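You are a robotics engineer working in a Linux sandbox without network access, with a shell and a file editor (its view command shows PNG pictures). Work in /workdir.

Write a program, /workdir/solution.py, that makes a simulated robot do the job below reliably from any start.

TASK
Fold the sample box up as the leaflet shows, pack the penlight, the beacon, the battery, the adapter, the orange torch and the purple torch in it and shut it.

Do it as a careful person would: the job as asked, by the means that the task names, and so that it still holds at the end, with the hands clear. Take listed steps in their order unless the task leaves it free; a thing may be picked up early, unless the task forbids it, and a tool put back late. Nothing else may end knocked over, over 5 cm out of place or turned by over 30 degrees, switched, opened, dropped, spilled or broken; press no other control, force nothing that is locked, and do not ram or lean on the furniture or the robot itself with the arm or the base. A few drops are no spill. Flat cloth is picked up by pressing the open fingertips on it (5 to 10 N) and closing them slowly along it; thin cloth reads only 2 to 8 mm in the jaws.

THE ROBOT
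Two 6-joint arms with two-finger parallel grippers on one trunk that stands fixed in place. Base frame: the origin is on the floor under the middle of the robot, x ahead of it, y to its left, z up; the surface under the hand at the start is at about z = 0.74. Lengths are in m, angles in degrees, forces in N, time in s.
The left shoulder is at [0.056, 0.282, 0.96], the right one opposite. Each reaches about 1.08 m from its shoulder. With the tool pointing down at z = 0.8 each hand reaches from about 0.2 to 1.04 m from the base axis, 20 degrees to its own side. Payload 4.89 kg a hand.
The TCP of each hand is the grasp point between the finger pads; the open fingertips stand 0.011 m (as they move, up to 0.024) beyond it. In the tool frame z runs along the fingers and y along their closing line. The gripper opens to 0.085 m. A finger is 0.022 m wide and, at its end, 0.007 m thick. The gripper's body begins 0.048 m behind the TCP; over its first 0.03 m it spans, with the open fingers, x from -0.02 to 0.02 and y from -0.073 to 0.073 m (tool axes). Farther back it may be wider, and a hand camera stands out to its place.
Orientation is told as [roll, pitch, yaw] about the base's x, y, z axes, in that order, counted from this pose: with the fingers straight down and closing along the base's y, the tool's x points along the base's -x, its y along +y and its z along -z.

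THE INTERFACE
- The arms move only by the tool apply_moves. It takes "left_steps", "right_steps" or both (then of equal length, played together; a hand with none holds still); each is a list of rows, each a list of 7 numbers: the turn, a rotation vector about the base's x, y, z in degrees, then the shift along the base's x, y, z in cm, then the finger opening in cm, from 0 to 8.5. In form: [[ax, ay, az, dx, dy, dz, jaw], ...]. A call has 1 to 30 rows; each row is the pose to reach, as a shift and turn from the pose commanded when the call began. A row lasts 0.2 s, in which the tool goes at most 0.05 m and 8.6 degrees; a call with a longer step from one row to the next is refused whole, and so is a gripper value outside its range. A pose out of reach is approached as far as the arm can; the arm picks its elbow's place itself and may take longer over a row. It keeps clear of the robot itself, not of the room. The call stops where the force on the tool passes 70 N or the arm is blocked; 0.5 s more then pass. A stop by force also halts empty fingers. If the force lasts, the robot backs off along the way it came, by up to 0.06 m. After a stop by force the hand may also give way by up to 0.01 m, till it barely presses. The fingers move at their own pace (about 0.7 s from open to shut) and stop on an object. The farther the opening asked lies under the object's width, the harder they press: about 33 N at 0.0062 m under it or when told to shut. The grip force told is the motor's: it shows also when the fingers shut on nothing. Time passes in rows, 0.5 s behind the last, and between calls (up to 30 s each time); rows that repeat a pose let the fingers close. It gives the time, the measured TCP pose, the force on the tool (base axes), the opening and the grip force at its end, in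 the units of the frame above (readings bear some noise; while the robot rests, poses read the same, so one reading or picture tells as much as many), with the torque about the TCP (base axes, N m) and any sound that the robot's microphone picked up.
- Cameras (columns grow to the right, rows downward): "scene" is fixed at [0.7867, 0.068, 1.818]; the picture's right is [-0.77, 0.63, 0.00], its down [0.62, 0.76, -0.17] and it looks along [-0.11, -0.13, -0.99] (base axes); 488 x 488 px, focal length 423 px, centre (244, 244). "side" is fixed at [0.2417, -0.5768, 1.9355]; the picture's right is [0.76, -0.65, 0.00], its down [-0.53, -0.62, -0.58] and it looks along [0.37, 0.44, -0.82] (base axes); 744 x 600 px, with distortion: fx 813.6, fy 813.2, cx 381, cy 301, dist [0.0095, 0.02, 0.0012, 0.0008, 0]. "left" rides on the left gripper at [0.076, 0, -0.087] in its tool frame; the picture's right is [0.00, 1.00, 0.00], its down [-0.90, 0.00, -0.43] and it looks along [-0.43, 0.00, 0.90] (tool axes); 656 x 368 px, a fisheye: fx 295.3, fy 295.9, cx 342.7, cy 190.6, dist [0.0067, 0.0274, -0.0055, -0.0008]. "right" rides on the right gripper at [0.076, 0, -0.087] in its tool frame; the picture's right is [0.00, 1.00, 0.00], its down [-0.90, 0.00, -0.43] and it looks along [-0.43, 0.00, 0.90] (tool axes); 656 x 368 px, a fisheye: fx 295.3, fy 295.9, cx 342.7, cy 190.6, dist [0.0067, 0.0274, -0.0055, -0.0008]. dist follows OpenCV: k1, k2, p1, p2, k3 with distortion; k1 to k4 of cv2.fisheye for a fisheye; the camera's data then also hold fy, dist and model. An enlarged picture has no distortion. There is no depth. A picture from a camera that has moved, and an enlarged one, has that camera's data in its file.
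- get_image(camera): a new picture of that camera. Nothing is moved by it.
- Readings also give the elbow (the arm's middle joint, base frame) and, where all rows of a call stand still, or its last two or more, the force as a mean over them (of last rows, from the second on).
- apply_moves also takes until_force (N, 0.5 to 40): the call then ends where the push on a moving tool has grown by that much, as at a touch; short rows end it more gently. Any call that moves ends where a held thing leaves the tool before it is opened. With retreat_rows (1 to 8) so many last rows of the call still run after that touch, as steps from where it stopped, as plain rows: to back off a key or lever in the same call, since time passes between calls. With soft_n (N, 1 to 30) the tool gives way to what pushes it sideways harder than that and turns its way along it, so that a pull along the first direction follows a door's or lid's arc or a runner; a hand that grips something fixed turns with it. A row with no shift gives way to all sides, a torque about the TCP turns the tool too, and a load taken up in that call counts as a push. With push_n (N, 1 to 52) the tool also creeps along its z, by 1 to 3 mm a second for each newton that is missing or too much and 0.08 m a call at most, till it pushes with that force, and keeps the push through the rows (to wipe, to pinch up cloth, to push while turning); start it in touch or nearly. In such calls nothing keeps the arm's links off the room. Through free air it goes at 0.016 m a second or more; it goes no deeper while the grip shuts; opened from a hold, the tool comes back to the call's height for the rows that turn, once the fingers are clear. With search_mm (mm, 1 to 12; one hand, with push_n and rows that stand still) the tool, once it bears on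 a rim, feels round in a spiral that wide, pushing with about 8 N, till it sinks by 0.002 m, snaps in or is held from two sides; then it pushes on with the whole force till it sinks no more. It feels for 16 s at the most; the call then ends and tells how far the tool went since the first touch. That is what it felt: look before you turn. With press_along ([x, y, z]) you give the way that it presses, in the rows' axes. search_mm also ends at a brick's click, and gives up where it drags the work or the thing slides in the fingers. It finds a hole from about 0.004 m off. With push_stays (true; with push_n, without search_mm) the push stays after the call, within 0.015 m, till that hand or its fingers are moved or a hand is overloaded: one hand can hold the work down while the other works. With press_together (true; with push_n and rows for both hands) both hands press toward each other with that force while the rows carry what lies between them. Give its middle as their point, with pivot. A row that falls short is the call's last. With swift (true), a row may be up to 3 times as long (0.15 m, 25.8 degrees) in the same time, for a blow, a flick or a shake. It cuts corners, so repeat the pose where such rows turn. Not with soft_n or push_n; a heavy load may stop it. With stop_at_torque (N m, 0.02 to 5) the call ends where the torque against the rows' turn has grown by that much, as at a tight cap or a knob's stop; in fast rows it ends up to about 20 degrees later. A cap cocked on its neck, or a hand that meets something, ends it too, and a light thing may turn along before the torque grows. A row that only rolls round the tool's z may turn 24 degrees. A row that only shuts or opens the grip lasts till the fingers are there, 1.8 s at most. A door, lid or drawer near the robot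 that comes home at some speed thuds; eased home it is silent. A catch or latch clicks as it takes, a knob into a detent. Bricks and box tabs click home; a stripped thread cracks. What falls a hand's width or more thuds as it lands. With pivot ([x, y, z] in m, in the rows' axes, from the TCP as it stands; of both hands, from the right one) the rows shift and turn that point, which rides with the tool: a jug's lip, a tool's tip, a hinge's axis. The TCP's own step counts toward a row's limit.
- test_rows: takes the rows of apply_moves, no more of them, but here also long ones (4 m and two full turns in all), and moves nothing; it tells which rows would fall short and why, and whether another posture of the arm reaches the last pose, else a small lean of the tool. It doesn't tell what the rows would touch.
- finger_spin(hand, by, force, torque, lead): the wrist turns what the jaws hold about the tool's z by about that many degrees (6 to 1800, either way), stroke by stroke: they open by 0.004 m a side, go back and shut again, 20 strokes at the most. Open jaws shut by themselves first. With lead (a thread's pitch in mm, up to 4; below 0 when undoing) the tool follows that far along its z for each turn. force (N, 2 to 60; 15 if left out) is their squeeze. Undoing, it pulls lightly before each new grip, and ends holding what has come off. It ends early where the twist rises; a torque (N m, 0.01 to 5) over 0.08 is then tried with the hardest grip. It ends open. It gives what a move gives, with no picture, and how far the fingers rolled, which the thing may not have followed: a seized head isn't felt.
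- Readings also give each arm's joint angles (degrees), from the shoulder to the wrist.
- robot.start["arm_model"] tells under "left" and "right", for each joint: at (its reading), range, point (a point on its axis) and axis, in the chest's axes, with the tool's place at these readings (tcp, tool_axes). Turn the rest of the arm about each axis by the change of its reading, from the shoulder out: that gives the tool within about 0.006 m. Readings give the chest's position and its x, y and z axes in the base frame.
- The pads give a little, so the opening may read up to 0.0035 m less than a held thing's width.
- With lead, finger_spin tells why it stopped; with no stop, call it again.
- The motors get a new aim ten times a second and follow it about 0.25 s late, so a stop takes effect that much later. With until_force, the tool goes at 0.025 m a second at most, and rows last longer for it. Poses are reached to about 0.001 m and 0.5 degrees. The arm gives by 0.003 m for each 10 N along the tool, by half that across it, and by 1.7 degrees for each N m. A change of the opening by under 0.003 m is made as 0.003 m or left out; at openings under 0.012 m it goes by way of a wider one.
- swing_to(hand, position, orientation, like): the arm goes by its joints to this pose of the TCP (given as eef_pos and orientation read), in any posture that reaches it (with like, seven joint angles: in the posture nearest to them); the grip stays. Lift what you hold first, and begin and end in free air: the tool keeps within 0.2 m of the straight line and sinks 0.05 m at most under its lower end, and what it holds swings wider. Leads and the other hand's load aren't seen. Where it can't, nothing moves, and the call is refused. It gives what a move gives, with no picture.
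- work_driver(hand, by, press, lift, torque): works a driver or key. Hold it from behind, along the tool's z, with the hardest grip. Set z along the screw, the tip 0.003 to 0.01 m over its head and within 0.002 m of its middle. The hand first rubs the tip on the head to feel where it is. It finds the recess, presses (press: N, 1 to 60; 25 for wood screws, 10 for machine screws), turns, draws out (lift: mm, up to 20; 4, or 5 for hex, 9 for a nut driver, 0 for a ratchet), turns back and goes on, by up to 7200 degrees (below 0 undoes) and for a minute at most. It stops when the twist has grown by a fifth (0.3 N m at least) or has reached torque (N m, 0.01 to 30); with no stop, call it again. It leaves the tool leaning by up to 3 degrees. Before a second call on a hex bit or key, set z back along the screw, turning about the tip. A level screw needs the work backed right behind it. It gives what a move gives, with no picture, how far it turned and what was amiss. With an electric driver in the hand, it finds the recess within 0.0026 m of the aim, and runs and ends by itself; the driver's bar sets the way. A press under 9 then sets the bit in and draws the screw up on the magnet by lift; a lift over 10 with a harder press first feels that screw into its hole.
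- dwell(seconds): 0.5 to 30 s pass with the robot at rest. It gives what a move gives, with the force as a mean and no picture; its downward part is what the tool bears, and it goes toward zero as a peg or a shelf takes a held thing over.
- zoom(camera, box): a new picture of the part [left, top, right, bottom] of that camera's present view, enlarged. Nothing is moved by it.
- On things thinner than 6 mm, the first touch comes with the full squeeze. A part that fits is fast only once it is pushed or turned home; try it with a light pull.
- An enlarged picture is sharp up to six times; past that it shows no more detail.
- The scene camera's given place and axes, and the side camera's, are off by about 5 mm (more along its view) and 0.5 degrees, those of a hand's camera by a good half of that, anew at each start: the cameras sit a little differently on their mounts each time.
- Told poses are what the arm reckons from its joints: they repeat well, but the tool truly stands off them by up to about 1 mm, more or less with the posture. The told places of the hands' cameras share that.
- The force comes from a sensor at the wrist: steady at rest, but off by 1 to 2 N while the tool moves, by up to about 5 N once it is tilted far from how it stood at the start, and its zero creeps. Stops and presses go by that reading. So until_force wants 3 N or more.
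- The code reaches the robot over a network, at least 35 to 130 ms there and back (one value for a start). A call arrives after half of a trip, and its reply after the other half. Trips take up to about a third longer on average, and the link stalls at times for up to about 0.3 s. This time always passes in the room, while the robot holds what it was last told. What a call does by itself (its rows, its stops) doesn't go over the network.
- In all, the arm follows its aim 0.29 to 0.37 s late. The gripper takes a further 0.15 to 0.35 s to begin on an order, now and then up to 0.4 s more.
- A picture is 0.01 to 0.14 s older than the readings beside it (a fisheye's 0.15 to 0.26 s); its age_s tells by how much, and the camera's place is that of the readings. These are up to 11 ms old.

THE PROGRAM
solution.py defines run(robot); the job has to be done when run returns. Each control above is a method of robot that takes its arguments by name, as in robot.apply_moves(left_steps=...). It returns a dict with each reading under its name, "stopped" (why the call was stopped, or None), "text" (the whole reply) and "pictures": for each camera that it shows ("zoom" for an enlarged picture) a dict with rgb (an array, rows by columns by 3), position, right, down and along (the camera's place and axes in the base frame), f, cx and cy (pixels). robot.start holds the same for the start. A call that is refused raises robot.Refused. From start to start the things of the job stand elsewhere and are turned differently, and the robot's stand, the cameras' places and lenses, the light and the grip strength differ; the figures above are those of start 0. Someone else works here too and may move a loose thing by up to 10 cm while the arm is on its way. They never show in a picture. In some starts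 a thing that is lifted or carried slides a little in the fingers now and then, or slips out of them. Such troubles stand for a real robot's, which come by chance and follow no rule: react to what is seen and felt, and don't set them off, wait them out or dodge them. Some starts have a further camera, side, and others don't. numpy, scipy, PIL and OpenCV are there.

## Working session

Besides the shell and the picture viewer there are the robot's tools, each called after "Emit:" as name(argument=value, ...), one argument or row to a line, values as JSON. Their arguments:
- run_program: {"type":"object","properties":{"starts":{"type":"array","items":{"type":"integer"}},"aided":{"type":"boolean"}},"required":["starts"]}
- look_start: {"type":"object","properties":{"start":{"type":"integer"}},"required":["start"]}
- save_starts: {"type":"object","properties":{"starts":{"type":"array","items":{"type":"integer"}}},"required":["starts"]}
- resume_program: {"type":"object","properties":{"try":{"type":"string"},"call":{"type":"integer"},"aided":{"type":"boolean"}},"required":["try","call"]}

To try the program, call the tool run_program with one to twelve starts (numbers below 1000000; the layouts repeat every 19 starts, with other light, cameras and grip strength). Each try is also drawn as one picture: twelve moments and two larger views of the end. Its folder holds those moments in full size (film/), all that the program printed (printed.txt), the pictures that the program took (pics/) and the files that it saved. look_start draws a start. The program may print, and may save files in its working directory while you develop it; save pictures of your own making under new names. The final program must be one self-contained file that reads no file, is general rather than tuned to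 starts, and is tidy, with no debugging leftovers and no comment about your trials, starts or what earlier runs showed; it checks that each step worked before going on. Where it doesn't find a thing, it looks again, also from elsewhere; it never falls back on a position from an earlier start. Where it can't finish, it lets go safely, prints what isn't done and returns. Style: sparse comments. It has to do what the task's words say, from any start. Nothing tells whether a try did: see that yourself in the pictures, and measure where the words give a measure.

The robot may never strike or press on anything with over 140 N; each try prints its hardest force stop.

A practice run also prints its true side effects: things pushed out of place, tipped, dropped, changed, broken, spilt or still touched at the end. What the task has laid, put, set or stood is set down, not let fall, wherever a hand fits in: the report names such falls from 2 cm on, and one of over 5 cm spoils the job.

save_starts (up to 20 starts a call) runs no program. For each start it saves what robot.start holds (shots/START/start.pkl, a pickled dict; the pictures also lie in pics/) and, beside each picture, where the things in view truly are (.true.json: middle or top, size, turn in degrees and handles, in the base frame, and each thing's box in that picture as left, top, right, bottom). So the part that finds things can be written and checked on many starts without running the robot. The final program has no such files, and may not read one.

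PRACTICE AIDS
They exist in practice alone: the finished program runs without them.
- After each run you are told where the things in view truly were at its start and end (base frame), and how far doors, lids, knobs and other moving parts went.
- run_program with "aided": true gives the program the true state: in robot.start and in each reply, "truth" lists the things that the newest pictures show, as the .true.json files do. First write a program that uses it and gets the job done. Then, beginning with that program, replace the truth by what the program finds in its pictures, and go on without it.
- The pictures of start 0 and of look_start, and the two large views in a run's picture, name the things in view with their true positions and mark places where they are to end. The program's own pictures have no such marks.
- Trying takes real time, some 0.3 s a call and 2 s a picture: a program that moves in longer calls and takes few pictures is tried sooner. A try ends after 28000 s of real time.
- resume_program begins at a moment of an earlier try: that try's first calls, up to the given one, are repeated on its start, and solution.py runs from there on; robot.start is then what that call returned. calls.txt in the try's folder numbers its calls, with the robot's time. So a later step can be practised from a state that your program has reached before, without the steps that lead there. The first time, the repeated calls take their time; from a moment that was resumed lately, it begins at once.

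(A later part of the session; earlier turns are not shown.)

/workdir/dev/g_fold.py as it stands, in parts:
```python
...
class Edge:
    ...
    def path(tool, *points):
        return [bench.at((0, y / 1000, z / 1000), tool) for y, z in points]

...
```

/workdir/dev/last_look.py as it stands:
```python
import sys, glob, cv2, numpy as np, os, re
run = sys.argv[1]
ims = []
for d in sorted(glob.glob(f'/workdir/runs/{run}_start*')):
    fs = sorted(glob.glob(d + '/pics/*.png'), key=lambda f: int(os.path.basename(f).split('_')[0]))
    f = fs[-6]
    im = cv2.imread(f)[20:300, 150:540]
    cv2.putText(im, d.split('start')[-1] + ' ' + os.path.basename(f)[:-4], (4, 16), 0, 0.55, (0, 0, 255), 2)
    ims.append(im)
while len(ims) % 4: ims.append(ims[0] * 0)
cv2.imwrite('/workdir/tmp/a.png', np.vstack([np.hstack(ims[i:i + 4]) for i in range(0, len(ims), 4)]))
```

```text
truly, at the start (base frame, m): sample box middle [0.577, -0.089, 0.741], turned -21.0 degrees; penlight middle [0.597, 0.398, 0.749], turned 59.0 degrees; sample box inside top [0.577, -0.088, 0.743], turned -21.0 degrees; beacon middle [0.724, 0.368, 0.753], turned -82.0 degrees; battery middle [0.499, 0.234, 0.748], turned 45.0 degrees; adapter middle [0.728, -0.255, 0.751], turned -49.0 degrees; torch middle [0.488, -0.338, 0.751], turned -5.0 degrees; torch middle [0.753, -0.341, 0.751], turned -34.0 degrees; sample box wall top middle [0.525, -0.224, 0.741], turned to -0.0 degrees (shut 90.0, open 0.0); sample box inner wall middle [0.516, -0.25, 0.741], turned to 0.0 degrees (shut 90.0, open 0.0); sample box front wall middle [0.535, -0.198, 0.741], turned to -0.0 degrees (shut 90.0, open 0.0); sample box lid flap middle [0.696, 0.222, 0.741], turned to 0.0 degrees (shut 90.0, open 0.0); sample box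 right front ear middle [0.639, -0.239, 0.741], turned to -0.0 degrees (shut 90.0, open 0.0); sample box left front ear middle [0.431, -0.159, 0.741], turned to -0.0 degrees (shut 90.0, open 0.0); sample box left lid wing middle [0.565, 0.162, 0.741], turned to 0.0 degrees (shut 90.0, open 0.0); sample box lid middle [0.658, 0.123, 0.741], turned to 0.0 degrees (shut 90.0, open 0.0)
truly, at the end (base frame, m): sample box middle [0.575, -0.089, 0.741], turned -21.0 degrees; penlight middle [0.598, -0.025, 0.752], turned -21.0 degrees; sample box inside top [0.576, -0.087, 0.743], turned -21.0 degrees; beacon middle [0.566, -0.142, 0.756], turned 168.0 degrees; battery middle [0.612, -0.122, 0.751], turned -22.0 degrees; adapter middle [0.541, -0.099, 0.754], turned -22.0 degrees; torch middle [0.547, -0.051, 0.754], turned -19.0 degrees; torch middle [0.616, -0.077, 0.754], turned -19.0 degrees; sample box wall top middle [0.544, -0.172, 0.791], turned to 87.9 degrees (shut 90.0, open 0.0); sample box front wall middle [0.542, -0.175, 0.766], turned to 89.4 degrees (shut 90.0, open 0.0); sample box left front ear middle [0.49, -0.151, 0.766], turned to 89.6 degrees (shut 90.0, open 0.0); sample box inner wall middle [0.545, -0.168, 0.767], turned to 91.2 degrees (shut 90.0, open 0.0); sample box lid flap middle [0.546, -0.164, 0.769], turned to 86.7 degrees (shut 90.0, open 0.0); sample box right front ear middle [0.597, -0.192, 0.766], turned to 89.6 degrees (shut 90.0, open 0.0); sample box lid middle [0.578, -0.082, 0.79], turned to 93.0 degrees (shut 90.0, open 0.0); sample box left side middle [0.494, -0.058, 0.766], turned to 90.0 degrees (shut 90.0, open 0.0)
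truly, parts that move: sample box wall top turns from 90 (shut) to 0 (open) degrees: -0 at the start, -0 to 97.4 on the way, 87.9 at the end; sample box inner wall turns from 90 (shut) to 0 (open) degrees: 0 at the start, 0 to 105.7 on the way, 91.2 at the end; sample box front wall turns from 90 (shut) to 0 (open) degrees: -0 at the start, -0.1 to 90.5 on the way, 89.4 at the end; sample box lid flap turns from 90 (shut) to 0 (open) degrees: 0 at the start, 0 to 106.5 on the way, 86.7 at the end; sample box right front ear turns from 90 (shut) to 0 (open) degrees: -0 at the start, -73.1 to 147 on the way, 89.6 at the end; sample box left front ear turns from 90 (shut) to 0 (open) degrees: -0 at the start, -77 to 145.9 on the way, 89.6 at the end; sample box left lid wing turns from 90 (shut) to 0 (open) degrees: 0 at the start, 0 to 157.8 on the way, 94.1 at the end; sample box lid turns from 90 (shut) to 0 (open) degrees: 0 at the start, -1.3 to 93 on the way, 93 at the end
The box is folded, packed and shut.

start 136: the program ran to its end; ended at 1037 s after 505 calls; force stops 0; side effects: none; picture: runs/098_start136/film.png
truly, at the start (base frame, m): sample box middle [0.706, -0.067, 0.741], turned 10.0 degrees; penlight middle [0.785, 0.412, 0.749], turned -69.0 degrees; sample box inside top [0.706, -0.066, 0.743], turned 10.0 degrees; beacon middle [0.911, 0.068, 0.753], turned 17.0 degrees; battery middle [0.951, 0.232, 0.748], turned -19.0 degrees; adapter middle [0.958, -0.056, 0.751], turned 109.0 degrees; torch middle [0.641, -0.299, 0.751], turned -34.0 degrees; torch middle [0.847, -0.324, 0.751], turned 33.0 degrees; sample box inner wall middle [0.735, -0.237, 0.741], turned to 0.0 degrees (shut 90.0, open 0.0); sample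 box wall top middle [0.731, -0.209, 0.741], turned to -0.0 degrees (shut 90.0, open 0.0); sample box left front ear middle [0.617, -0.202, 0.741], turned to -0.0 degrees (shut 90.0, open 0.0); sample box front wall middle [0.726, -0.182, 0.741], turned to -0.0 degrees (shut 90.0, open 0.0); sample box lid flap middle [0.648, 0.261, 0.741], turned to 0.0 degrees (shut 90.0, open 0.0); sample box right front ear middle [0.835, -0.164, 0.741], turned to -0.0 degrees (shut 90.0, open 0.0); sample box left lid wing middle [0.566, 0.142, 0.741], turned to 0.0 degrees (shut 90.0, open 0.0); sample box lid middle [0.667, 0.156, 0.741], turned to 0.0 degrees (shut 90.0, open 0.0)
truly, at the end (base frame, m): sample box middle [0.705, -0.067, 0.741], turned 10.0 degrees; penlight middle [0.69, -0.002, 0.752], turned 9.0 degrees; sample box inside top [0.705, -0.065, 0.743], turned 10.0 degrees; beacon middle [0.724, -0.119, 0.756], turned -63.0 degrees; battery middle [0.753, -0.077, 0.751], turned 8.0 degrees; adapter middle [0.679, -0.093, 0.754], turned 8.0 degrees; torch middle [0.66, -0.049, 0.754], turned 11.0 degrees; torch middle [0.733, -0.037, 0.754], turned 12.0 degrees; sample box wall top middle [0.72, -0.154, 0.791], turned to 87.7 degrees (shut 90.0, open 0.0); sample box front wall middle [0.721, -0.158, 0.766], turned to 89.4 degrees (shut 90.0, open 0.0); sample box left front ear middle [0.664, -0.164, 0.766], turned to 89.6 degrees (shut 90.0, open 0.0); sample box inner wall middle [0.719, -0.151, 0.767], turned to 91.4 degrees (shut 90.0, open 0.0); sample box lid flap middle [0.719, -0.146, 0.766], turned to 85.8 degrees (shut 90.0, open 0.0); sample box right front ear middle [0.776, -0.145, 0.766], turned to 89.6 degrees (shut 90.0, open 0.0); sample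 box lid middle [0.704, -0.06, 0.788], turned to 93.9 degrees (shut 90.0, open 0.0); short cell middle [0.795, -0.65, 0.748], turned 10.0 degrees
truly, parts that move: sample box inner wall turns from 90 (shut) to 0 (open) degrees: 0 at the start, 0 to 105.3 on the way, 91.4 at the end; sample box wall top turns from 90 (shut) to 0 (open) degrees: -0 at the start, -0 to 97.5 on the way, 87.7 at the end; sample box left front ear turns from 90 (shut) to 0 (open) degrees: -0 at the start, -76.4 to 146.6 on the way, 89.6 at the end; sample box front wall turns from 90 (shut) to 0 (open) degrees: -0 at the start, -0.1 to 90.5 on the way, 89.4 at the end; sample box lid flap turns from 90 (shut) to 0 (open) degrees: 0 at the start, 0 to 100.7 on the way, 85.8 at the end; sample box right front ear turns from 90 (shut) to 0 (open) degrees: -0 at the start, -72.9 to 146.4 on the way, 89.6 at the end; sample box left lid wing turns from 90 (shut) to 0 (open) degrees: 0 at the start, 0 to 157.5 on the way, 93.9 at the end; sample box lid turns from 90 (shut) to 0 (open) degrees: 0 at the start, -1.4 to 93.9 on the way, 93.9 at the end
The box is folded, packed and shut.

start 137: the program ran to its end; ended at 997 s after 485 calls; force stops 0; side effects: none; picture: runs/098_start137/film.png
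truly, at the start (base frame, m): sample box middle [0.643, -0.09, 0.741], turned 13.0 degrees; penlight middle [0.774, 0.275, 0.749], turned -144.0 degrees; sample box inside top [0.643, -0.089, 0.743], turned 13.0 degrees; beacon middle [0.793, 0.175, 0.753], turned 6.0 degrees; battery middle [1.008, 0.333, 0.748], turned 150.0 degrees; adapter middle [0.692, -0.411, 0.751], turned -34.0 degrees; torch middle [0.584, -0.33, 0.751], turned -22.0 degrees; torch middle [0.784, -0.342, 0.751], turned -26.0 degrees; sample box lid flap middle [0.566, 0.234, 0.741], turned to 0.0 degrees (shut 90.0, open 0.0); sample box lid middle [0.591, 0.131, 0.741], turned to 0.0 degrees (shut 90.0, open 0.0); sample box right lid wing middle [0.689, 0.157, 0.741], turned to 0.0 degrees (shut 90.0, open 0.0); sample box left front ear middle [0.562, -0.23, 0.741], turned to -0.0 degrees (shut 90.0, open 0.0); sample box left lid wing middle [0.492, 0.111, 0.741], turned to 0.0 degrees (shut 90.0, open 0.0); sample box wall top middle [0.676, -0.231, 0.741], turned to -0.0 degrees (shut 90.0, open 0.0); sample box front wall middle [0.67, -0.204, 0.741], turned to -0.0 degrees (shut 90.0, open 0.0); sample box inner wall middle [0.682, -0.257, 0.741], turned to 0.0 degrees (shut 90.0, open 0.0)
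truly, at the end (base frame, m): sample box middle [0.642, -0.089, 0.741], turned 13.0 degrees; penlight middle [0.625, -0.026, 0.752], turned -165.0 degrees; sample box inside top [0.642, -0.087, 0.743], turned 13.0 degrees; battery middle [0.687, -0.097, 0.751], turned -167.0 degrees; adapter middle [0.62, -0.117, 0.754], turned 12.0 degrees; torch middle [0.598, -0.076, 0.754], turned 16.0 degrees; torch middle [0.67, -0.056, 0.754], turned 16.0 degrees; sample box wall top middle [0.663, -0.175, 0.791], turned to 88.1 degrees (shut 90.0, open 0.0); sample box front wall middle [0.664, -0.178, 0.766], turned to 89.4 degrees (shut 90.0, open 0.0); sample box left front ear middle [0.607, -0.188, 0.766], turned to 89.6 degrees (shut 90.0, open 0.0); sample box inner wall middle [0.662, -0.171, 0.767], turned to 91.0 degrees (shut 90.0, open 0.0); sample box lid flap middle [0.661, -0.167, 0.768], turned to 86.4 degrees (shut 90.0, open 0.0); sample box right front ear middle [0.719, -0.162, 0.766], turned to 89.6 degrees (shut 90.0, open 0.0); short cell middle [0.745, -0.65, 0.748], turned 10.0 degrees; sample box lid middle [0.641, -0.082, 0.789], turned to 93.3 degrees (shut 90.0, open 0.0); sample box left side middle [0.558, -0.109, 0.766], turned to 89.9 degrees (shut 90.0, open 0.0)
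truly, parts that move: sample box lid flap turns from 90 (shut) to 0 (open) degrees: 0 at the start, 0 to 104.7 on the way, 86.4 at the end; sample box lid turns from 90 (shut) to 0 (open) degrees: 0 at the start, -1.4 to 93.3 on the way, 93.3 at the end; sample box right lid wing turns from 90 (shut) to 0 (open) degrees: 0 at the start, 0 to 156.1 on the way, 93.1 at the end; sample box left front ear turns from 90 (shut) to 0 (open) degrees: -0 at the start, -77.1 to 144.8 on the way, 89.6 at the end; sample box left lid wing turns from 90 (shut) to 0 (open) degrees: 0 at the start, 0 to 155.5 on the way, 92.6 at the end; sample box wall top turns from 90 (shut) to 0 (open) degrees: -0 at the start, -0 to 97.4 on the way, 88.1 at the end; sample box front wall turns from 90 (shut) to 0 (open) degrees: -0 at the start, -0.1 to 90.5 on the way, 89.4 at the end; sample box inner wall turns from 90 (shut) to 0 (open) degrees: 0 at the start, 0 to 105 on the way, 91 at the end
The box is folded, packed and shut.
```

```bash
cd /workdir/runs && python3 /workdir/dev/last_look.py 098 && python3 - <<'E'
import glob, cv2, numpy as np
ims=[]
for d in sorted(glob.glob('/workdir/runs/098_start*')):
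    f=sorted(glob.glob(d+'/film/*.png'))[-1]
    im=cv2.imread(f)[:,120:520].copy()
    cv2.putText(im,d.split('start')[-1],(4,16),0,0.6,(0,0,255),2); ims.append(im)
cv2.imwrite('/workdir/tmp/b.png',np.vstack([np.hstack(ims[i:i+4]) for i in range(0,12,4)]))
E
```

```text
(no output)
```

View /workdir/tmp/a.png

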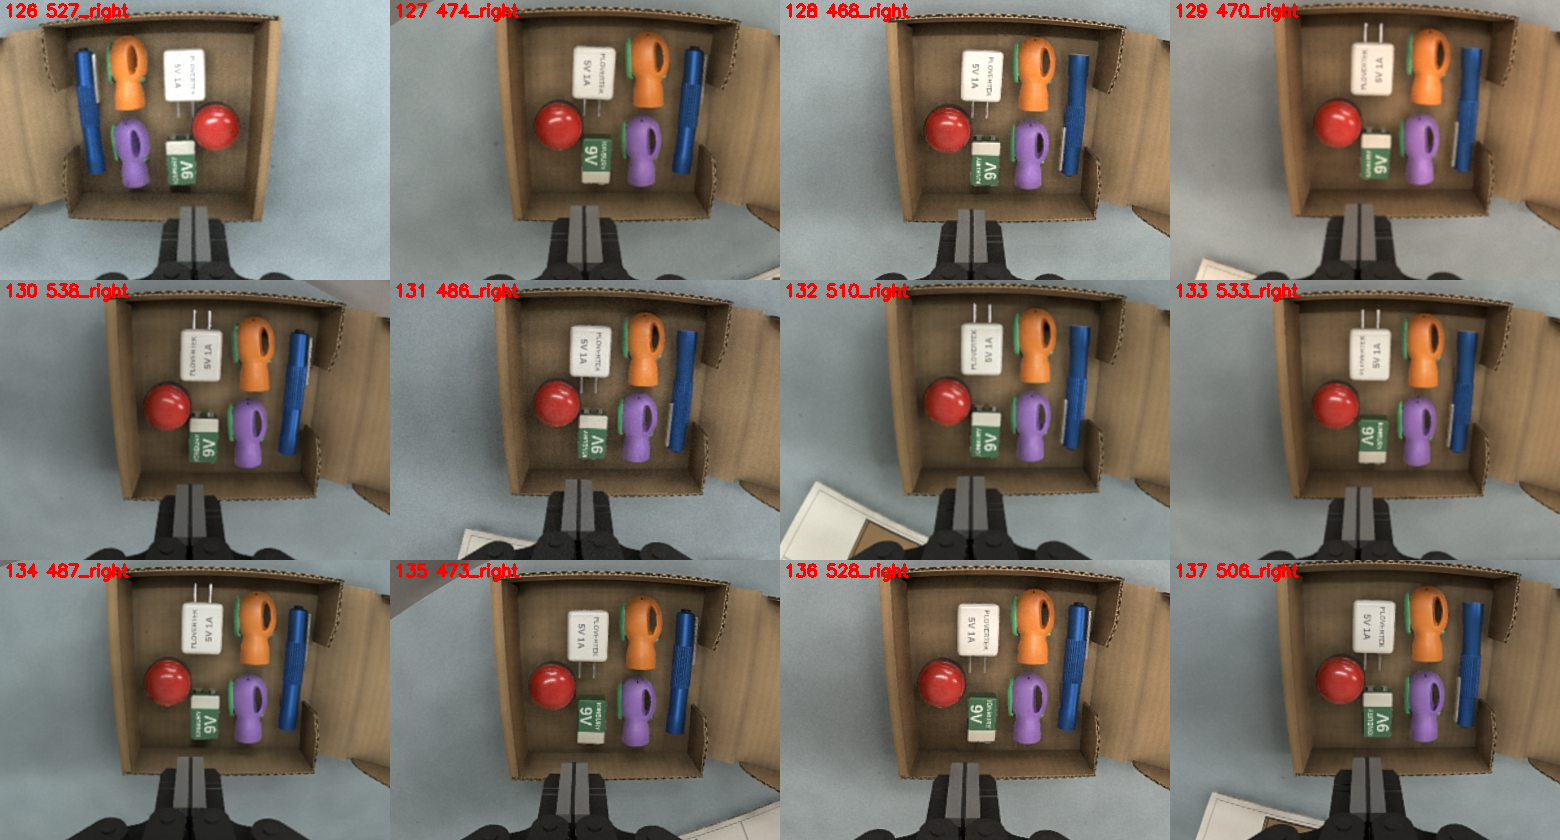

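View /workdir/tmp/b.png

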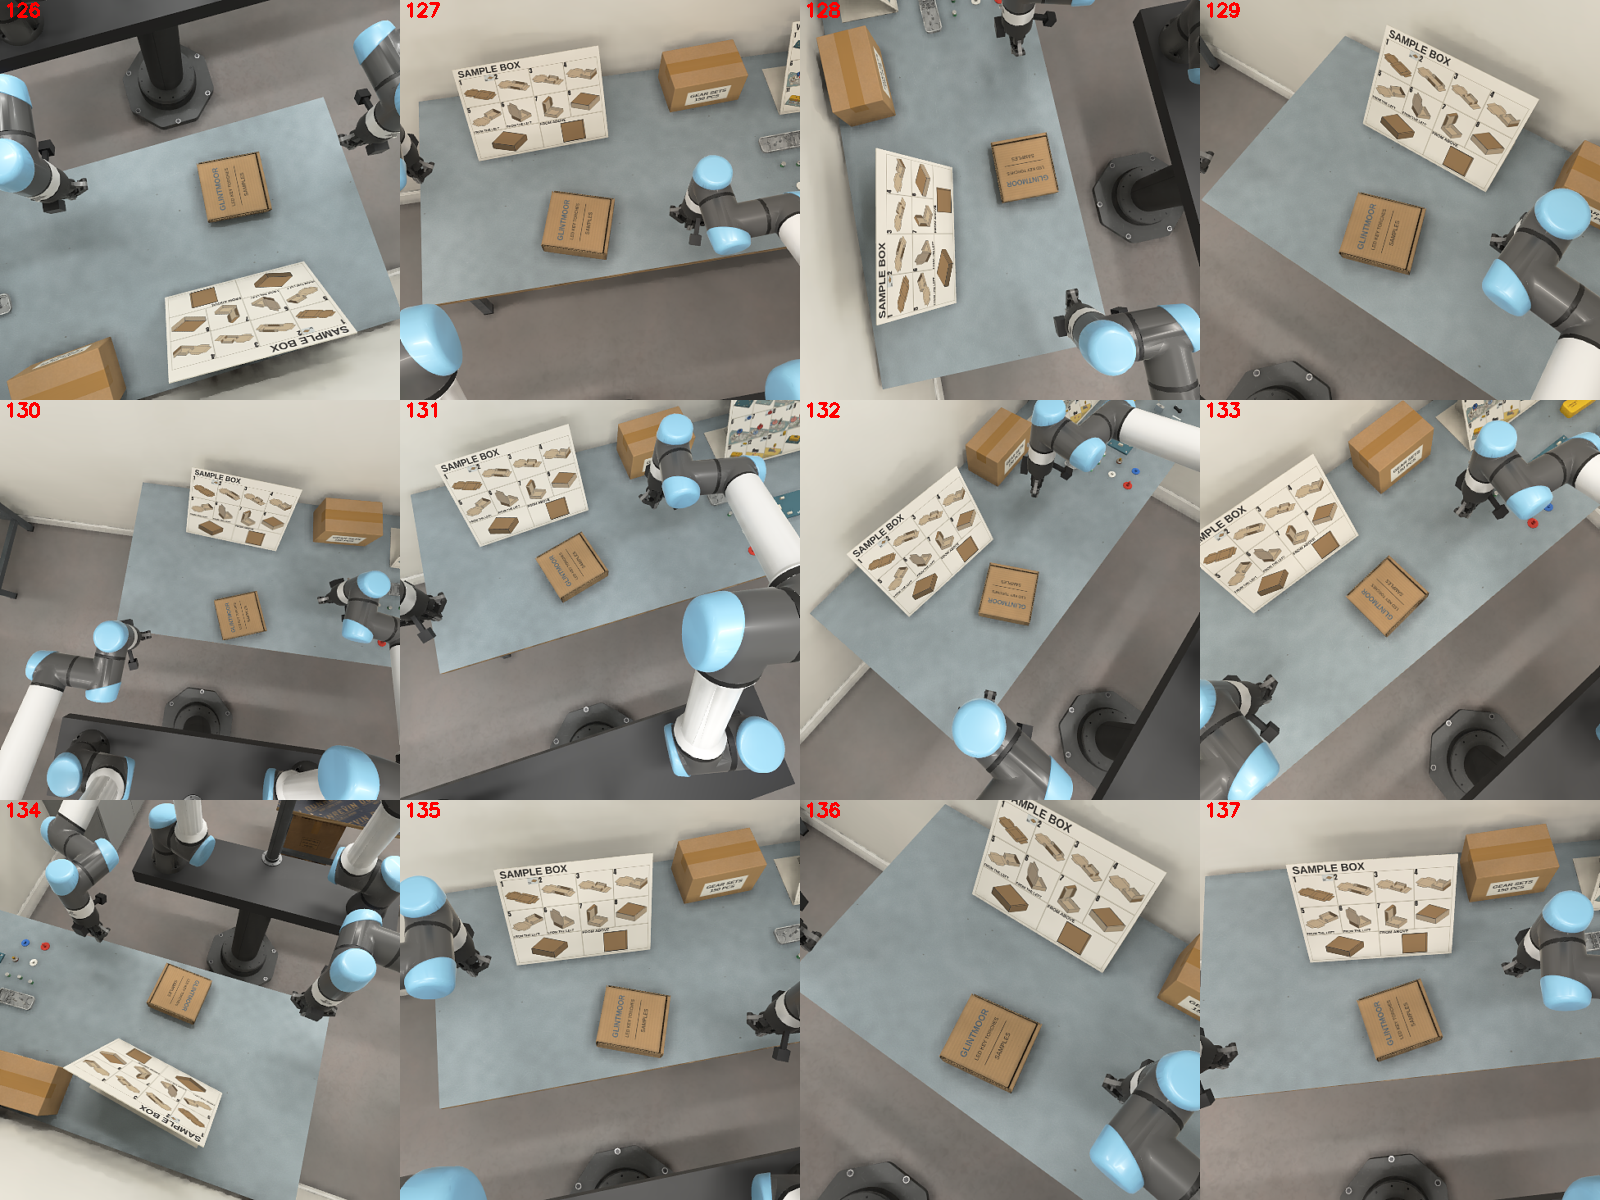

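Emit:
run_program(
  starts=[138,139,140,141,142,143,144],
)

```text
start 138: the program ran to its end; ended at 1171 s after 579 calls; force stops 0; side effects: none; picture: runs/099_start138/film.png
truly, at the start (base frame, m): sample box middle [0.764, -0.169, 0.741], turned -19.0 degrees; penlight middle [0.729, 0.263, 0.749], turned -85.0 degrees; sample box inside top [0.764, -0.167, 0.743], turned -19.0 degrees; beacon middle [0.647, 0.1, 0.753], turned 21.0 degrees; battery middle [0.959, 0.237, 0.748], turned -12.0 degrees; adapter middle [0.975, -0.218, 0.751], turned 65.0 degrees; torch middle [0.648, -0.426, 0.751], turned -24.0 degrees; torch middle [0.889, -0.457, 0.751], turned 33.0 degrees; sample box left front ear middle [0.62, -0.243, 0.741], turned to -0.0 degrees (shut 90.0, open 0.0); sample box inner wall middle [0.707, -0.331, 0.741], turned to 0.0 degrees (shut 90.0, open 0.0); sample box wall top middle [0.716, -0.305, 0.741], turned to -0.0 degrees (shut 90.0, open 0.0); sample box front wall middle [0.725, -0.279, 0.741], turned to -0.0 degrees (shut 90.0, open 0.0); sample box left lid wing middle [0.745, 0.082, 0.741], turned to 0.0 degrees (shut 90.0, open 0.0); sample box left side middle [0.659, -0.132, 0.741], turned to 0.0 degrees (shut 90.0, open 0.0); sample box right front ear middle [0.83, -0.317, 0.741], turned to -0.0 degrees (shut 90.0, open 0.0); sample box left back ear middle [0.698, -0.023, 0.741], turned to 0.0 degrees (shut 90.0, open 0.0)
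truly, at the end (base frame, m): sample box middle [0.716, -0.008, 0.741], turned -21.0 degrees; penlight middle [0.737, 0.056, 0.752], turned -22.0 degrees; sample box inside top [0.716, -0.007, 0.743], turned -21.0 degrees; beacon middle [0.707, -0.061, 0.756], turned 89.0 degrees; battery middle [0.751, -0.042, 0.751], turned -24.0 degrees; adapter middle [0.68, -0.018, 0.754], turned -22.0 degrees; torch middle [0.688, 0.029, 0.754], turned -18.0 degrees; torch middle [0.756, 0.001, 0.754], turned -19.0 degrees; sample box wall top middle [0.683, -0.091, 0.791], turned to 87.1 degrees (shut 90.0, open 0.0); sample box front wall middle [0.682, -0.094, 0.766], turned to 89.4 degrees (shut 90.0, open 0.0); sample box left front ear middle [0.63, -0.07, 0.766], turned to 89.6 degrees (shut 90.0, open 0.0); sample box inner wall middle [0.685, -0.087, 0.767], turned to 92.1 degrees (shut 90.0, open 0.0); sample box lid flap middle [0.686, -0.083, 0.77], turned to 87.0 degrees (shut 90.0, open 0.0); sample box right front ear middle [0.737, -0.112, 0.766], turned to 89.6 degrees (shut 90.0, open 0.0); sample box lid middle [0.718, -0.002, 0.79], turned to 92.7 degrees (shut 90.0, open 0.0); sample box left lid wing middle [0.641, 0.025, 0.771], turned to 92.7 degrees (shut 90.0, open 0.0)
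truly, parts that move: sample box left front ear turns from 90 (shut) to 0 (open) degrees: -0 at the start, -75.2 to 143.7 on the way, 89.6 at the end; sample box inner wall turns from 90 (shut) to 0 (open) degrees: 0 at the start, 0 to 107.9 on the way, 92.1 at the end; sample box wall top turns from 90 (shut) to 0 (open) degrees: -0 at the start, -0 to 97.5 on the way, 87.1 at the end; sample box front wall turns from 90 (shut) to 0 (open) degrees: -0 at the start, -0.1 to 90.5 on the way, 89.4 at the end; sample box left lid wing turns from 90 (shut) to 0 (open) degrees: 0 at the start, 0 to 155.4 on the way, 92.7 at the end; sample box left side turns from 90 (shut) to 0 (open) degrees: 0 at the start, 0 to 159.8 on the way, 89.9 at the end; sample box right front ear turns from 90 (shut) to 0 (open) degrees: -0 at the start, -72 to 149.4 on the way, 89.6 at the end; sample box left back ear turns from 90 (shut) to 0 (open) degrees: 0 at the start, -75.2 to 157.5 on the way, 93.2 at the end
The box is folded, packed and shut.

start 139: the program ran to its end; ended at 933 s after 466 calls; force stops 0; side effects: none; picture: runs/099_start139/film.png
truly, at the start (base frame, m): sample box middle [0.719, -0.106, 0.741], turned 24.0 degrees; penlight middle [0.786, 0.272, 0.749], turned 163.0 degrees; sample box inside top [0.718, -0.104, 0.743], turned 24.0 degrees; beacon middle [1.005, 0.156, 0.753], turned -125.0 degrees; battery middle [0.881, 0.094, 0.748], turned 170.0 degrees; adapter middle [0.835, -0.398, 0.751], turned 26.0 degrees; torch middle [0.616, -0.428, 0.751], turned -21.0 degrees; torch middle [0.856, -0.307, 0.751], turned -13.0 degrees; sample box lid flap middle [0.585, 0.2, 0.741], turned to 0.0 degrees (shut 90.0, open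 0.0); sample box right lid wing middle [0.719, 0.146, 0.741], turned to 0.0 degrees (shut 90.0, open 0.0); sample box lid middle [0.627, 0.102, 0.741], turned to 0.0 degrees (shut 90.0, open 0.0); sample box left front ear middle [0.664, -0.258, 0.741], turned to -0.0 degrees (shut 90.0, open 0.0); sample box left lid wing middle [0.533, 0.065, 0.741], turned to 0.0 degrees (shut 90.0, open 0.0); sample box inner wall middle [0.788, -0.263, 0.741], turned to 0.0 degrees (shut 90.0, open 0.0); sample box right back ear middle [0.774, 0.045, 0.741], turned to 0.0 degrees (shut 90.0, open 0.0); sample box back wall middle [0.672, 0.001, 0.741], turned to -0.0 degrees (shut 90.0, open 0.0)
truly, at the end (base frame, m): sample box middle [0.715, -0.103, 0.741], turned 24.0 degrees; penlight middle [0.687, -0.043, 0.752], turned -154.0 degrees; sample box inside top [0.714, -0.101, 0.743], turned 24.0 degrees; beacon middle [0.745, -0.148, 0.756], turned 169.0 degrees; battery middle [0.76, -0.102, 0.751], turned -157.0 degrees; adapter middle [0.698, -0.134, 0.754], turned 22.0 degrees; torch middle [0.668, -0.096, 0.754], turned 25.0 degrees; torch middle [0.736, -0.066, 0.754], turned 27.0 degrees; sample box wall top middle [0.75, -0.184, 0.791], turned to 87.1 degrees (shut 90.0, open 0.0); sample box front wall middle [0.751, -0.187, 0.766], turned to 89.4 degrees (shut 90.0, open 0.0); sample box left front ear middle [0.697, -0.207, 0.766], turned to 89.6 degrees (shut 90.0, open 0.0); sample box inner wall middle [0.748, -0.181, 0.767], turned to 92.0 degrees (shut 90.0, open 0.0); sample box lid flap middle [0.747, -0.176, 0.77], turned to 86.9 degrees (shut 90.0, open 0.0); sample box right front ear middle [0.802, -0.161, 0.766], turned to 89.6 degrees (shut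 90.0, open 0.0); leaflet middle [1.028, -0.17, 0.873], turned -89.0 degrees; sample box lid middle [0.712, -0.096, 0.79], turned to 92.8 degrees (shut 90.0, open 0.0)
truly, parts that move: sample box lid flap turns from 90 (shut) to 0 (open) degrees: 0 at the start, 0 to 102 on the way, 86.9 at the end; sample box right lid wing turns from 90 (shut) to 0 (open) degrees: 0 at the start, 0 to 155.8 on the way, 92.9 at the end; sample box lid turns from 90 (shut) to 0 (open) degrees: 0 at the start, -1.4 to 92.8 on the way, 92.8 at the end; sample box left front ear turns from 90 (shut) to 0 (open) degrees: -0 at the start, -76.9 to 145 on the way, 89.6 at the end; sample box left lid wing turns from 90 (shut) to 0 (open) degrees: 0 at the start, 0 to 156.3 on the way, 93.2 at the end; sample box inner wall turns from 90 (shut) to 0 (open) degrees: 0 at the start, 0 to 104.4 on the way, 92 at the end; sample box right back ear turns from 90 (shut) to 0 (open) degrees: 0 at the start, -71.4 to 156.9 on the way, 92.7 at the end; sample box back wall turns from 90 (shut) to 0 (open) degrees: -0 at the start, -0.1 to 90.6 on the way, 87.4 at the end
The box is folded, packed and shut.

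start 140: the program ran to its end; ended at 882 s after 438 calls; force stops 0; side effects: none; picture: runs/099_start140/film.png
truly, at the start (base frame, m): sample box middle [0.685, -0.038, 0.741], turned 20.0 degrees; penlight middle [0.693, 0.374, 0.749], turned -8.0 degrees; sample box inside top [0.684, -0.037, 0.743], turned 20.0 degrees; beacon middle [0.9, 0.1, 0.753], turned 73.0 degrees; battery middle [0.886, 0.227, 0.748], turned -132.0 degrees; adapter middle [0.68, -0.476, 0.751], turned 5.0 degrees; torch middle [0.671, -0.289, 0.751], turned 12.0 degrees; torch middle [0.799, -0.421, 0.751], turned 37.0 degrees; sample box lid middle [0.606, 0.175, 0.741], turned to -0.0 degrees (shut 90.0, open 0.0); sample box left lid wing middle [0.51, 0.143, 0.741], turned to 0.0 degrees (shut 90.0, open 0.0); sample box back wall middle [0.644, 0.071, 0.741], turned to -0.0 degrees (shut 90.0, open 0.0); sample box lid flap middle [0.569, 0.275, 0.741], turned to 0.0 degrees (shut 90.0, open 0.0); sample box left back ear middle [0.541, 0.032, 0.741], turned to 0.0 degrees (shut 90.0, open 0.0); sample box right lid wing middle [0.7, 0.213, 0.741], turned to 0.0 degrees (shut 90.0, open 0.0); sample box left front ear middle [0.621, -0.187, 0.741], turned to -0.0 degrees (shut 90.0, open 0.0); sample box right back ear middle [0.749, 0.109, 0.741], turned to 0.0 degrees (shut 90.0, open 0.0)
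truly, at the end (base frame, m): sample box middle [0.681, -0.037, 0.741], turned 20.0 degrees; penlight middle [0.655, 0.025, 0.752], turned 20.0 degrees; sample box inside top [0.681, -0.035, 0.743], turned 20.0 degrees; beacon middle [0.709, -0.083, 0.756], turned 3.0 degrees; battery middle [0.728, -0.04, 0.751], turned -162.0 degrees; adapter middle [0.662, -0.068, 0.754], turned 19.0 degrees; torch middle [0.635, -0.029, 0.754], turned 25.0 degrees; torch middle [0.705, -0.002, 0.754], turned 23.0 degrees; sample box wall top middle [0.712, -0.12, 0.791], turned to 87.4 degrees (shut 90.0, open 0.0); sample box front wall middle [0.713, -0.123, 0.766], turned to 89.4 degrees (shut 90.0, open 0.0); sample box left front ear middle [0.658, -0.139, 0.766], turned to 89.6 degrees (shut 90.0, open 0.0); sample box inner wall middle [0.71, -0.116, 0.767], turned to 91.8 degrees (shut 90.0, open 0.0); sample box lid flap middle [0.709, -0.112, 0.77], turned to 86.9 degrees (shut 90.0, open 0.0); sample box right front ear middle [0.766, -0.1, 0.766], turned to 89.6 degrees (shut 90.0, open 0.0); sample box lid middle [0.679, -0.03, 0.79], turned to 92.8 degrees (shut 90.0, open 0.0); sample box left lid wing middle [0.604, -0.061, 0.771], turned to 93.6 degrees (shut 90.0, open 0.0)
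truly, parts that move: sample box lid turns from 90 (shut) to 0 (open) degrees: -0 at the start, -1.4 to 92.8 on the way, 92.8 at the end; sample box left lid wing turns from 90 (shut) to 0 (open) degrees: 0 at the start, 0 to 156.9 on the way, 93.6 at the end; sample box back wall turns from 90 (shut) to 0 (open) degrees: -0 at the start, -0.1 to 90.6 on the way, 87.5 at the end; sample box lid flap turns from 90 (shut) to 0 (open) degrees: 0 at the start, 0 to 101.1 on the way, 86.9 at the end; sample box left back ear turns from 90 (shut) to 0 (open) degrees: 0 at the start, -74.8 to 158.2 on the way, 93.6 at the end; sample box right lid wing turns from 90 (shut) to 0 (open) degrees: 0 at the start, 0 to 155.5 on the way, 92.7 at the end; sample box left front ear turns from 90 (shut) to 0 (open) degrees: -0 at the start, -74.8 to 145.2 on the way, 89.6 at the end; sample box right back ear turns from 90 (shut) to 0 (open) degrees: 0 at the start, -71 to 158.9 on the way, 94 at the end
The box is folded, packed and shut.

start 141: the program ran to its end; ended at 895 s after 439 calls; force stops 0; side effects: none; picture: runs/099_start141/film.png
truly, at the start (base frame, m): sample box middle [0.585, -0.109, 0.741], turned -9.0 degrees; penlight middle [0.843, 0.335, 0.749], turned -44.0 degrees; sample box inside top [0.585, -0.107, 0.743], turned -9.0 degrees; beacon middle [0.501, 0.23, 0.753], turned -65.0 degrees; battery middle [0.491, 0.307, 0.748], turned -140.0 degrees; adapter middle [0.886, -0.319, 0.751], turned -26.0 degrees; torch middle [0.555, -0.437, 0.751], turned 4.0 degrees; torch middle [0.751, -0.27, 0.751], turned -13.0 degrees; sample box wall top middle [0.562, -0.251, 0.741], turned to -0.0 degrees (shut 90.0, open 0.0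); sample box front wall middle [0.567, -0.224, 0.741], turned to -0.0 degrees (shut 90.0, open 0.0); sample box inner wall middle [0.558, -0.278, 0.741], turned to 0.0 degrees (shut 90.0, open 0.0); sample box right front ear middle [0.676, -0.242, 0.741], turned to -0.0 degrees (shut 90.0, open 0.0); sample box left front ear middle [0.457, -0.207, 0.741], turned to -0.0 degrees (shut 90.0, open 0.0); sample box right side middle [0.695, -0.126, 0.741], turned to 0.0 degrees (shut 90.0, open 0.0); sample box left lid wing middle [0.522, 0.135, 0.741], turned to 0.0 degrees (shut 90.0, open 0.0); sample box left side middle [0.475, -0.091, 0.741], turned to 0.0 degrees (shut 90.0, open 0.0)
truly, at the end (base frame, m): sample box middle [0.583, -0.108, 0.741], turned -9.0 degrees; penlight middle [0.591, -0.041, 0.752], turned -9.0 degrees; sample box inside top [0.583, -0.106, 0.743], turned -9.0 degrees; beacon middle [0.586, -0.159, 0.756], turned -118.0 degrees; battery middle [0.621, -0.131, 0.751], turned 169.0 degrees; adapter middle [0.552, -0.124, 0.754], turned -11.0 degrees; torch middle [0.548, -0.077, 0.754], turned -6.0 degrees; torch middle [0.62, -0.089, 0.754], turned -5.0 degrees; sample box wall top middle [0.569, -0.195, 0.791], turned to 88.5 degrees (shut 90.0, open 0.0); sample box front wall middle [0.568, -0.199, 0.766], turned to 89.4 degrees (shut 90.0, open 0.0); sample box left front ear middle [0.512, -0.186, 0.766], turned to 89.6 degrees (shut 90.0, open 0.0); sample box inner wall middle [0.57, -0.191, 0.767], turned to 90.7 degrees (shut 90.0, open 0.0); sample box lid flap middle [0.57, -0.187, 0.768], turned to 86.5 degrees (shut 90.0, open 0.0); sample box right front ear middle [0.626, -0.204, 0.766], turned to 89.6 degrees (shut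 90.0, open 0.0); sample box lid middle [0.584, -0.101, 0.789], turned to 93.2 degrees (shut 90.0, open 0.0); sample box left side middle [0.497, -0.094, 0.766], turned to 89.9 degrees (shut 90.0, open 0.0)
truly, parts that move: sample box wall top turns from 90 (shut) to 0 (open) degrees: -0 at the start, -0 to 97.7 on the way, 88.5 at the end; sample box front wall turns from 90 (shut) to 0 (open) degrees: -0 at the start, -0.1 to 90.5 on the way, 89.4 at the end; sample box inner wall turns from 90 (shut) to 0 (open) degrees: 0 at the start, 0 to 104.8 on the way, 90.7 at the end; sample box right front ear turns from 90 (shut) to 0 (open) degrees: -0 at the start, -72.6 to 147.6 on the way, 89.6 at the end; sample box left front ear turns from 90 (shut) to 0 (open) degrees: -0 at the start, -75.8 to 144.8 on the way, 89.6 at the end; sample box right side turns from 90 (shut) to 0 (open) degrees: 0 at the start, 0 to 159 on the way, 89.9 at the end; sample box left lid wing turns from 90 (shut) to 0 (open) degrees: 0 at the start, 0 to 157.3 on the way, 93.9 at the end; sample box left side turns from 90 (shut) to 0 (open) degrees: 0 at the start, 0 to 160 on the way, 89.9 at the end
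The box is folded, packed and shut.

start 142: the program ran to its end; ended at 1028 s after 520 calls; force stops 0; side effects: none; picture: runs/099_start142/film.png
truly, at the start (base frame, m): sample box middle [0.694, 0.009, 0.741], turned -7.0 degrees; penlight middle [0.625, 0.428, 0.749], turned -39.0 degrees; sample box inside top [0.694, 0.01, 0.743], turned -7.0 degrees; beacon middle [0.807, 0.423, 0.753], turned 71.0 degrees; battery middle [0.894, 0.204, 0.748], turned -98.0 degrees; adapter middle [0.935, 0.01, 0.751], turned 51.0 degrees; torch middle [0.62, -0.229, 0.751], turned -4.0 degrees; torch middle [0.869, -0.204, 0.751], turned 3.0 degrees; sample box inner wall middle [0.674, -0.162, 0.741], turned to 0.0 degrees (shut 90.0, open 0.0); sample box wall top middle [0.677, -0.134, 0.741], turned to -0.0 degrees (shut 90.0, open 0.0); sample box front wall middle [0.68, -0.107, 0.741], turned to -0.0 degrees (shut 90.0, open 0.0); sample box left front ear middle [0.57, -0.095, 0.741], turned to -0.0 degrees (shut 90.0, open 0.0); sample box right front ear middle [0.79, -0.121, 0.741], turned to -0.0 degrees (shut 90.0, open 0.0); sample box left side middle [0.584, 0.022, 0.741], turned to 0.0 degrees (shut 90.0, open 0.0); sample box lid flap middle [0.734, 0.34, 0.741], turned to 0.0 degrees (shut 90.0, open 0.0); sample box left lid wing middle [0.621, 0.25, 0.741], turned to 0.0 degrees (shut 90.0, open 0.0)
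truly, at the end (base frame, m): sample box middle [0.695, 0.006, 0.741], turned -7.0 degrees; penlight middle [0.701, 0.074, 0.752], turned -7.0 degrees; sample box inside top [0.695, 0.008, 0.743], turned -7.0 degrees; beacon middle [0.7, -0.045, 0.756], turned -26.0 degrees; battery middle [0.74, -0.017, 0.751], turned -9.0 degrees; adapter middle [0.663, -0.011, 0.754], turned -8.0 degrees; torch middle [0.658, 0.036, 0.754], turned -4.0 degrees; torch middle [0.732, 0.026, 0.754], turned -3.0 degrees; sample box wall top middle [0.684, -0.081, 0.791], turned to 88.3 degrees (shut 90.0, open 0.0); sample box front wall middle [0.683, -0.085, 0.766], turned to 89.4 degrees (shut 90.0, open 0.0); sample box left front ear middle [0.627, -0.074, 0.766], turned to 89.6 degrees (shut 90.0, open 0.0); sample box inner wall middle [0.684, -0.078, 0.767], turned to 90.9 degrees (shut 90.0, open 0.0); sample box lid flap middle [0.685, -0.073, 0.768], turned to 86.6 degrees (shut 90.0, open 0.0); sample box right front ear middle [0.741, -0.088, 0.766], turned to 89.6 degrees (shut 90.0, open 0.0); sample box lid middle [0.695, 0.013, 0.789], turned to 93.1 degrees (shut 90.0, open 0.0); sample box left side middle [0.609, 0.017, 0.766], turned to 89.9 degrees (shut 90.0, open 0.0)
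truly, parts that move: sample box inner wall turns from 90 (shut) to 0 (open) degrees: 0 at the start, 0 to 109.1 on the way, 90.9 at the end; sample box wall top turns from 90 (shut) to 0 (open) degrees: -0 at the start, -0 to 97.5 on the way, 88.3 at the end; sample box front wall turns from 90 (shut) to 0 (open) degrees: -0 at the start, -0.1 to 90.5 on the way, 89.4 at the end; sample box left front ear turns from 90 (shut) to 0 (open) degrees: -0 at the start, -76.6 to 145.3 on the way, 89.6 at the end; sample box right front ear turns from 90 (shut) to 0 (open) degrees: -0 at the start, -74 to 147.9 on the way, 89.6 at the end; sample box left side turns from 90 (shut) to 0 (open) degrees: 0 at the start, 0 to 160.2 on the way, 89.9 at the end; sample box lid flap turns from 90 (shut) to 0 (open) degrees: 0 at the start, 0 to 102.6 on the way, 86.6 at the end; sample box left lid wing turns from 90 (shut) to 0 (open) degrees: 0 at the start, 0 to 156.3 on the way, 93.3 at the end
The box is folded, packed and shut.

start 143: the program ran to its end; ended at 1037 s after 533 calls; force stops 0; side effects: none; picture: runs/099_start143/film.png
truly, at the start (base frame, m): sample box middle [0.75, -0.064, 0.741], turned -11.0 degrees; penlight middle [0.787, 0.436, 0.749], turned 111.0 degrees; sample box inside top [0.75, -0.063, 0.743], turned -11.0 degrees; beacon middle [0.677, 0.442, 0.753], turned -161.0 degrees; battery middle [0.908, 0.336, 0.748], turned 71.0 degrees; adapter middle [0.953, 0.0, 0.751], turned -143.0 degrees; torch middle [0.6, -0.267, 0.751], turned -11.0 degrees; torch middle [0.71, -0.289, 0.751], turned -16.0 degrees; sample box left lid wing middle [0.693, 0.181, 0.741], turned to 0.0 degrees (shut 90.0, open 0.0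); sample box left front ear middle [0.619, -0.159, 0.741], turned to -0.0 degrees (shut 90.0, open 0.0); sample box left back ear middle [0.662, 0.07, 0.741], turned to 0.0 degrees (shut 90.0, open 0.0); sample box lid flap middle [0.812, 0.264, 0.741], turned to 0.0 degrees (shut 90.0, open 0.0); sample box lid middle [0.792, 0.159, 0.741], turned to 0.0 degrees (shut 90.0, open 0.0); sample box inner wall middle [0.718, -0.233, 0.741], turned to 0.0 degrees (shut 90.0, open 0.0); sample box wall top middle [0.723, -0.206, 0.741], turned to -0.0 degrees (shut 90.0, open 0.0); sample box left side middle [0.641, -0.044, 0.741], turned to 0.0 degrees (shut 90.0, open 0.0)
truly, at the end (base frame, m): sample box middle [0.724, -0.056, 0.741], turned -11.0 degrees; penlight middle [0.733, 0.009, 0.752], turned 171.0 degrees; sample box inside top [0.724, -0.054, 0.743], turned -11.0 degrees; beacon middle [0.726, -0.108, 0.756], turned 99.0 degrees; battery middle [0.765, -0.081, 0.751], turned 168.0 degrees; adapter middle [0.676, -0.069, 0.754], turned 169.0 degrees; torch middle [0.762, -0.038, 0.754], turned -7.0 degrees; sample box wall top middle [0.708, -0.143, 0.791], turned to 87.3 degrees (shut 90.0, open 0.0); sample box front wall middle [0.707, -0.146, 0.766], turned to 89.4 degrees (shut 90.0, open 0.0); sample box left front ear middle [0.651, -0.132, 0.766], turned to 89.6 degrees (shut 90.0, open 0.0); sample box inner wall middle [0.708, -0.139, 0.767], turned to 91.9 degrees (shut 90.0, open 0.0); sample box lid flap middle [0.709, -0.135, 0.769], turned to 86.7 degrees (shut 90.0, open 0.0); sample box right front ear middle [0.764, -0.153, 0.766], turned to 89.6 degrees (shut 90.0, open 0.0); red gear middle [0.635, -0.625, 0.752], turned -90.0 degrees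; sample box lid middle [0.725, -0.049, 0.79], turned to 93.0 degrees (shut 90.0, open 0.0); short cell middle [0.795, -0.6, 0.748], turned 10.0 degrees
truly, parts that move: sample box left lid wing turns from 90 (shut) to 0 (open) degrees: 0 at the start, 0 to 156.4 on the way, 93.3 at the end; sample box left front ear turns from 90 (shut) to 0 (open) degrees: -0 at the start, -76.4 to 146.4 on the way, 89.6 at the end; sample box left back ear turns from 90 (shut) to 0 (open) degrees: 0 at the start, -76.3 to 157.8 on the way, 93.4 at the end; sample box lid flap turns from 90 (shut) to 0 (open) degrees: 0 at the start, 0 to 103.4 on the way, 86.7 at the end; sample box lid turns from 90 (shut) to 0 (open) degrees: 0 at the start, -1.3 to 93 on the way, 93 at the end; sample box inner wall turns from 90 (shut) to 0 (open) degrees: 0 at the start, 0 to 109.2 on the way, 91.9 at the end; sample box wall top turns from 90 (shut) to 0 (open) degrees: -0 at the start, -0 to 97.6 on the way, 87.3 at the end; sample box left side turns from 90 (shut) to 0 (open) degrees: 0 at the start, 0 to 160.2 on the way, 89.9 at the end
The box is folded, packed and shut.

start 144: the program ran to its end; ended at 894 s after 439 calls; force stops 0; side effects: none; picture: runs/099_start144/film.png
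truly, at the start (base frame, m): sample box middle [0.61, -0.162, 0.741], turned -1.0 degrees; penlight middle [0.61, 0.291, 0.749], turned 56.0 degrees; sample box inside top [0.61, -0.16, 0.743], turned -1.0 degrees; beacon middle [0.774, 0.316, 0.753], turned -12.0 degrees; battery middle [0.765, 0.164, 0.748], turned 3.0 degrees; adapter middle [0.684, -0.553, 0.751], turned -22.0 degrees; torch middle [0.503, -0.378, 0.751], turned 6.0 degrees; torch middle [0.691, -0.407, 0.751], turned 32.0 degrees; sample box lid flap middle [0.617, 0.172, 0.741], turned to 0.0 degrees (shut 90.0, open 0.0); sample box lid middle [0.615, 0.066, 0.741], turned to 0.0 degrees (shut 90.0, open 0.0); sample box left lid wing middle [0.514, 0.071, 0.741], turned to 0.0 degrees (shut 90.0, open 0.0); sample box right lid wing middle [0.716, 0.067, 0.741], turned to 0.0 degrees (shut 90.0, open 0.0); sample box back wall middle [0.612, -0.045, 0.741], turned to -0.0 degrees (shut 90.0, open 0.0); sample box inner wall middle [0.606, -0.333, 0.741], turned to 0.0 degrees (shut 90.0, open 0.0); sample box left back ear middle [0.502, -0.044, 0.741], turned to 0.0 degrees (shut 90.0, open 0.0); sample box wall top middle [0.607, -0.306, 0.741], turned to -0.0 degrees (shut 90.0, open 0.0)
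truly, at the end (base frame, m): sample box middle [0.608, -0.161, 0.741], turned -1.0 degrees; penlight middle [0.608, -0.096, 0.752], turned -1.0 degrees; sample box inside top [0.609, -0.16, 0.743], turned -1.0 degrees; beacon middle [0.618, -0.213, 0.756], turned -103.0 degrees; battery middle [0.655, -0.181, 0.751], turned -3.0 degrees; adapter middle [0.579, -0.183, 0.754], turned -3.0 degrees; torch middle [0.569, -0.137, 0.754], turned 1.0 degrees; torch middle [0.643, -0.139, 0.754], turned 0.0 degrees; sample box wall top middle [0.606, -0.25, 0.791], turned to 89.2 degrees (shut 90.0, open 0.0); sample box front wall middle [0.606, -0.253, 0.766], turned to 89.4 degrees (shut 90.0, open 0.0); sample box left front ear middle [0.549, -0.248, 0.766], turned to 89.6 degrees (shut 90.0, open 0.0); sample box inner wall middle [0.606, -0.246, 0.766], turned to 89.9 degrees (shut 90.0, open 0.0); sample box lid flap middle [0.606, -0.242, 0.769], turned to 86.7 degrees (shut 90.0, open 0.0); sample box right front ear middle [0.663, -0.251, 0.766], turned to 89.6 degrees (shut 90.0, open 0.0); sample box lid middle [0.609, -0.154, 0.79], turned to 92.9 degrees (shut 90.0, open 0.0); sample box left side middle [0.522, -0.159, 0.766], turned to 90.0 degrees (shut 90.0, open 0.0)
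truly, parts that move: sample box lid flap turns from 90 (shut) to 0 (open) degrees: 0 at the start, 0 to 96.9 on the way, 86.7 at the end; sample box lid turns from 90 (shut) to 0 (open) degrees: 0 at the start, -1.4 to 92.9 on the way, 92.9 at the end; sample box left lid wing turns from 90 (shut) to 0 (open) degrees: 0 at the start, 0 to 156.7 on the way, 93.3 at the end; sample box right lid wing turns from 90 (shut) to 0 (open) degrees: 0 at the start, 0 to 156.1 on the way, 93 at the end; sample box back wall turns from 90 (shut) to 0 (open) degrees: -0 at the start, -0.1 to 90.6 on the way, 87.4 at the end; sample box inner wall turns from 90 (shut) to 0 (open) degrees: 0 at the start, 0 to 104.5 on the way, 89.9 at the end; sample box left back ear turns from 90 (shut) to 0 (open) degrees: 0 at the start, -77 to 159.4 on the way, 90.4 at the end; sample box wall top turns from 90 (shut) to 0 (open) degrees: -0 at the start, -0 to 97.5 on the way, 89.2 at the end
The box is folded, packed and shut.
```

```bash
cd /workdir/runs && python3 - <<'E'
import glob, cv2, numpy as np, os
d='/workdir/runs/098_start130'
fs=sorted(glob.glob(d+'/pics/*.png'), key=lambda f:int(os.path.basename(f).split('_')[0]))
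print([os.path.basename(f)[:-4] for f in fs])
ims=[]
for f in sorted(glob.glob(d+'/film/*.png')):
    im=cv2.imread(f)[60:300,200:460].copy(); cv2.putText(im,os.path.basename(f)[:-4],(4,16),0,0.5,(0,0,255),2); ims.append(im)
cv2.imwrite('/workdir/tmp/b.png',np.vstack([np.hstack(ims[i:i+6]) for i in range(0,12,6)]))
E
```

```text
['000_scene', '000_left', '000_right', '000_side', '004_left', '007_right', '011_right', '015_right', '018_left', '022_left', '027_left', '032_right', '037_left', '042_right', '047_left', '051_left', '056_right', '069_left', '071_right', '081_right', '125_right', '138_right', '154_right', '165_left', '181_left', '193_right', '240_left', '259_left', '270_left', '282_left', '291_left', '300_left', '343_left', '356_left', '358_right', '361_right', '364_right', '368_left', '377_left', '380_left', '383_left', '386_left', '390_right', '394_left', '397_left', '404_left', '406_right', '413_left', '416_left', '419_left', '427_left', '430_left', '438_left', '440_right', '448_left', '451_left', '454_left', '462_left', '464_right', '472_left', '475_left', '479_right', '485_left', '487_right', '495_right', '498_right', '501_right', '507_left', '509_right', '516_right', '519_right', '522_right', '529_left', '531_right', '538_right', '541_right', '544_left', '546_right', '568_left', '570_right']
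```

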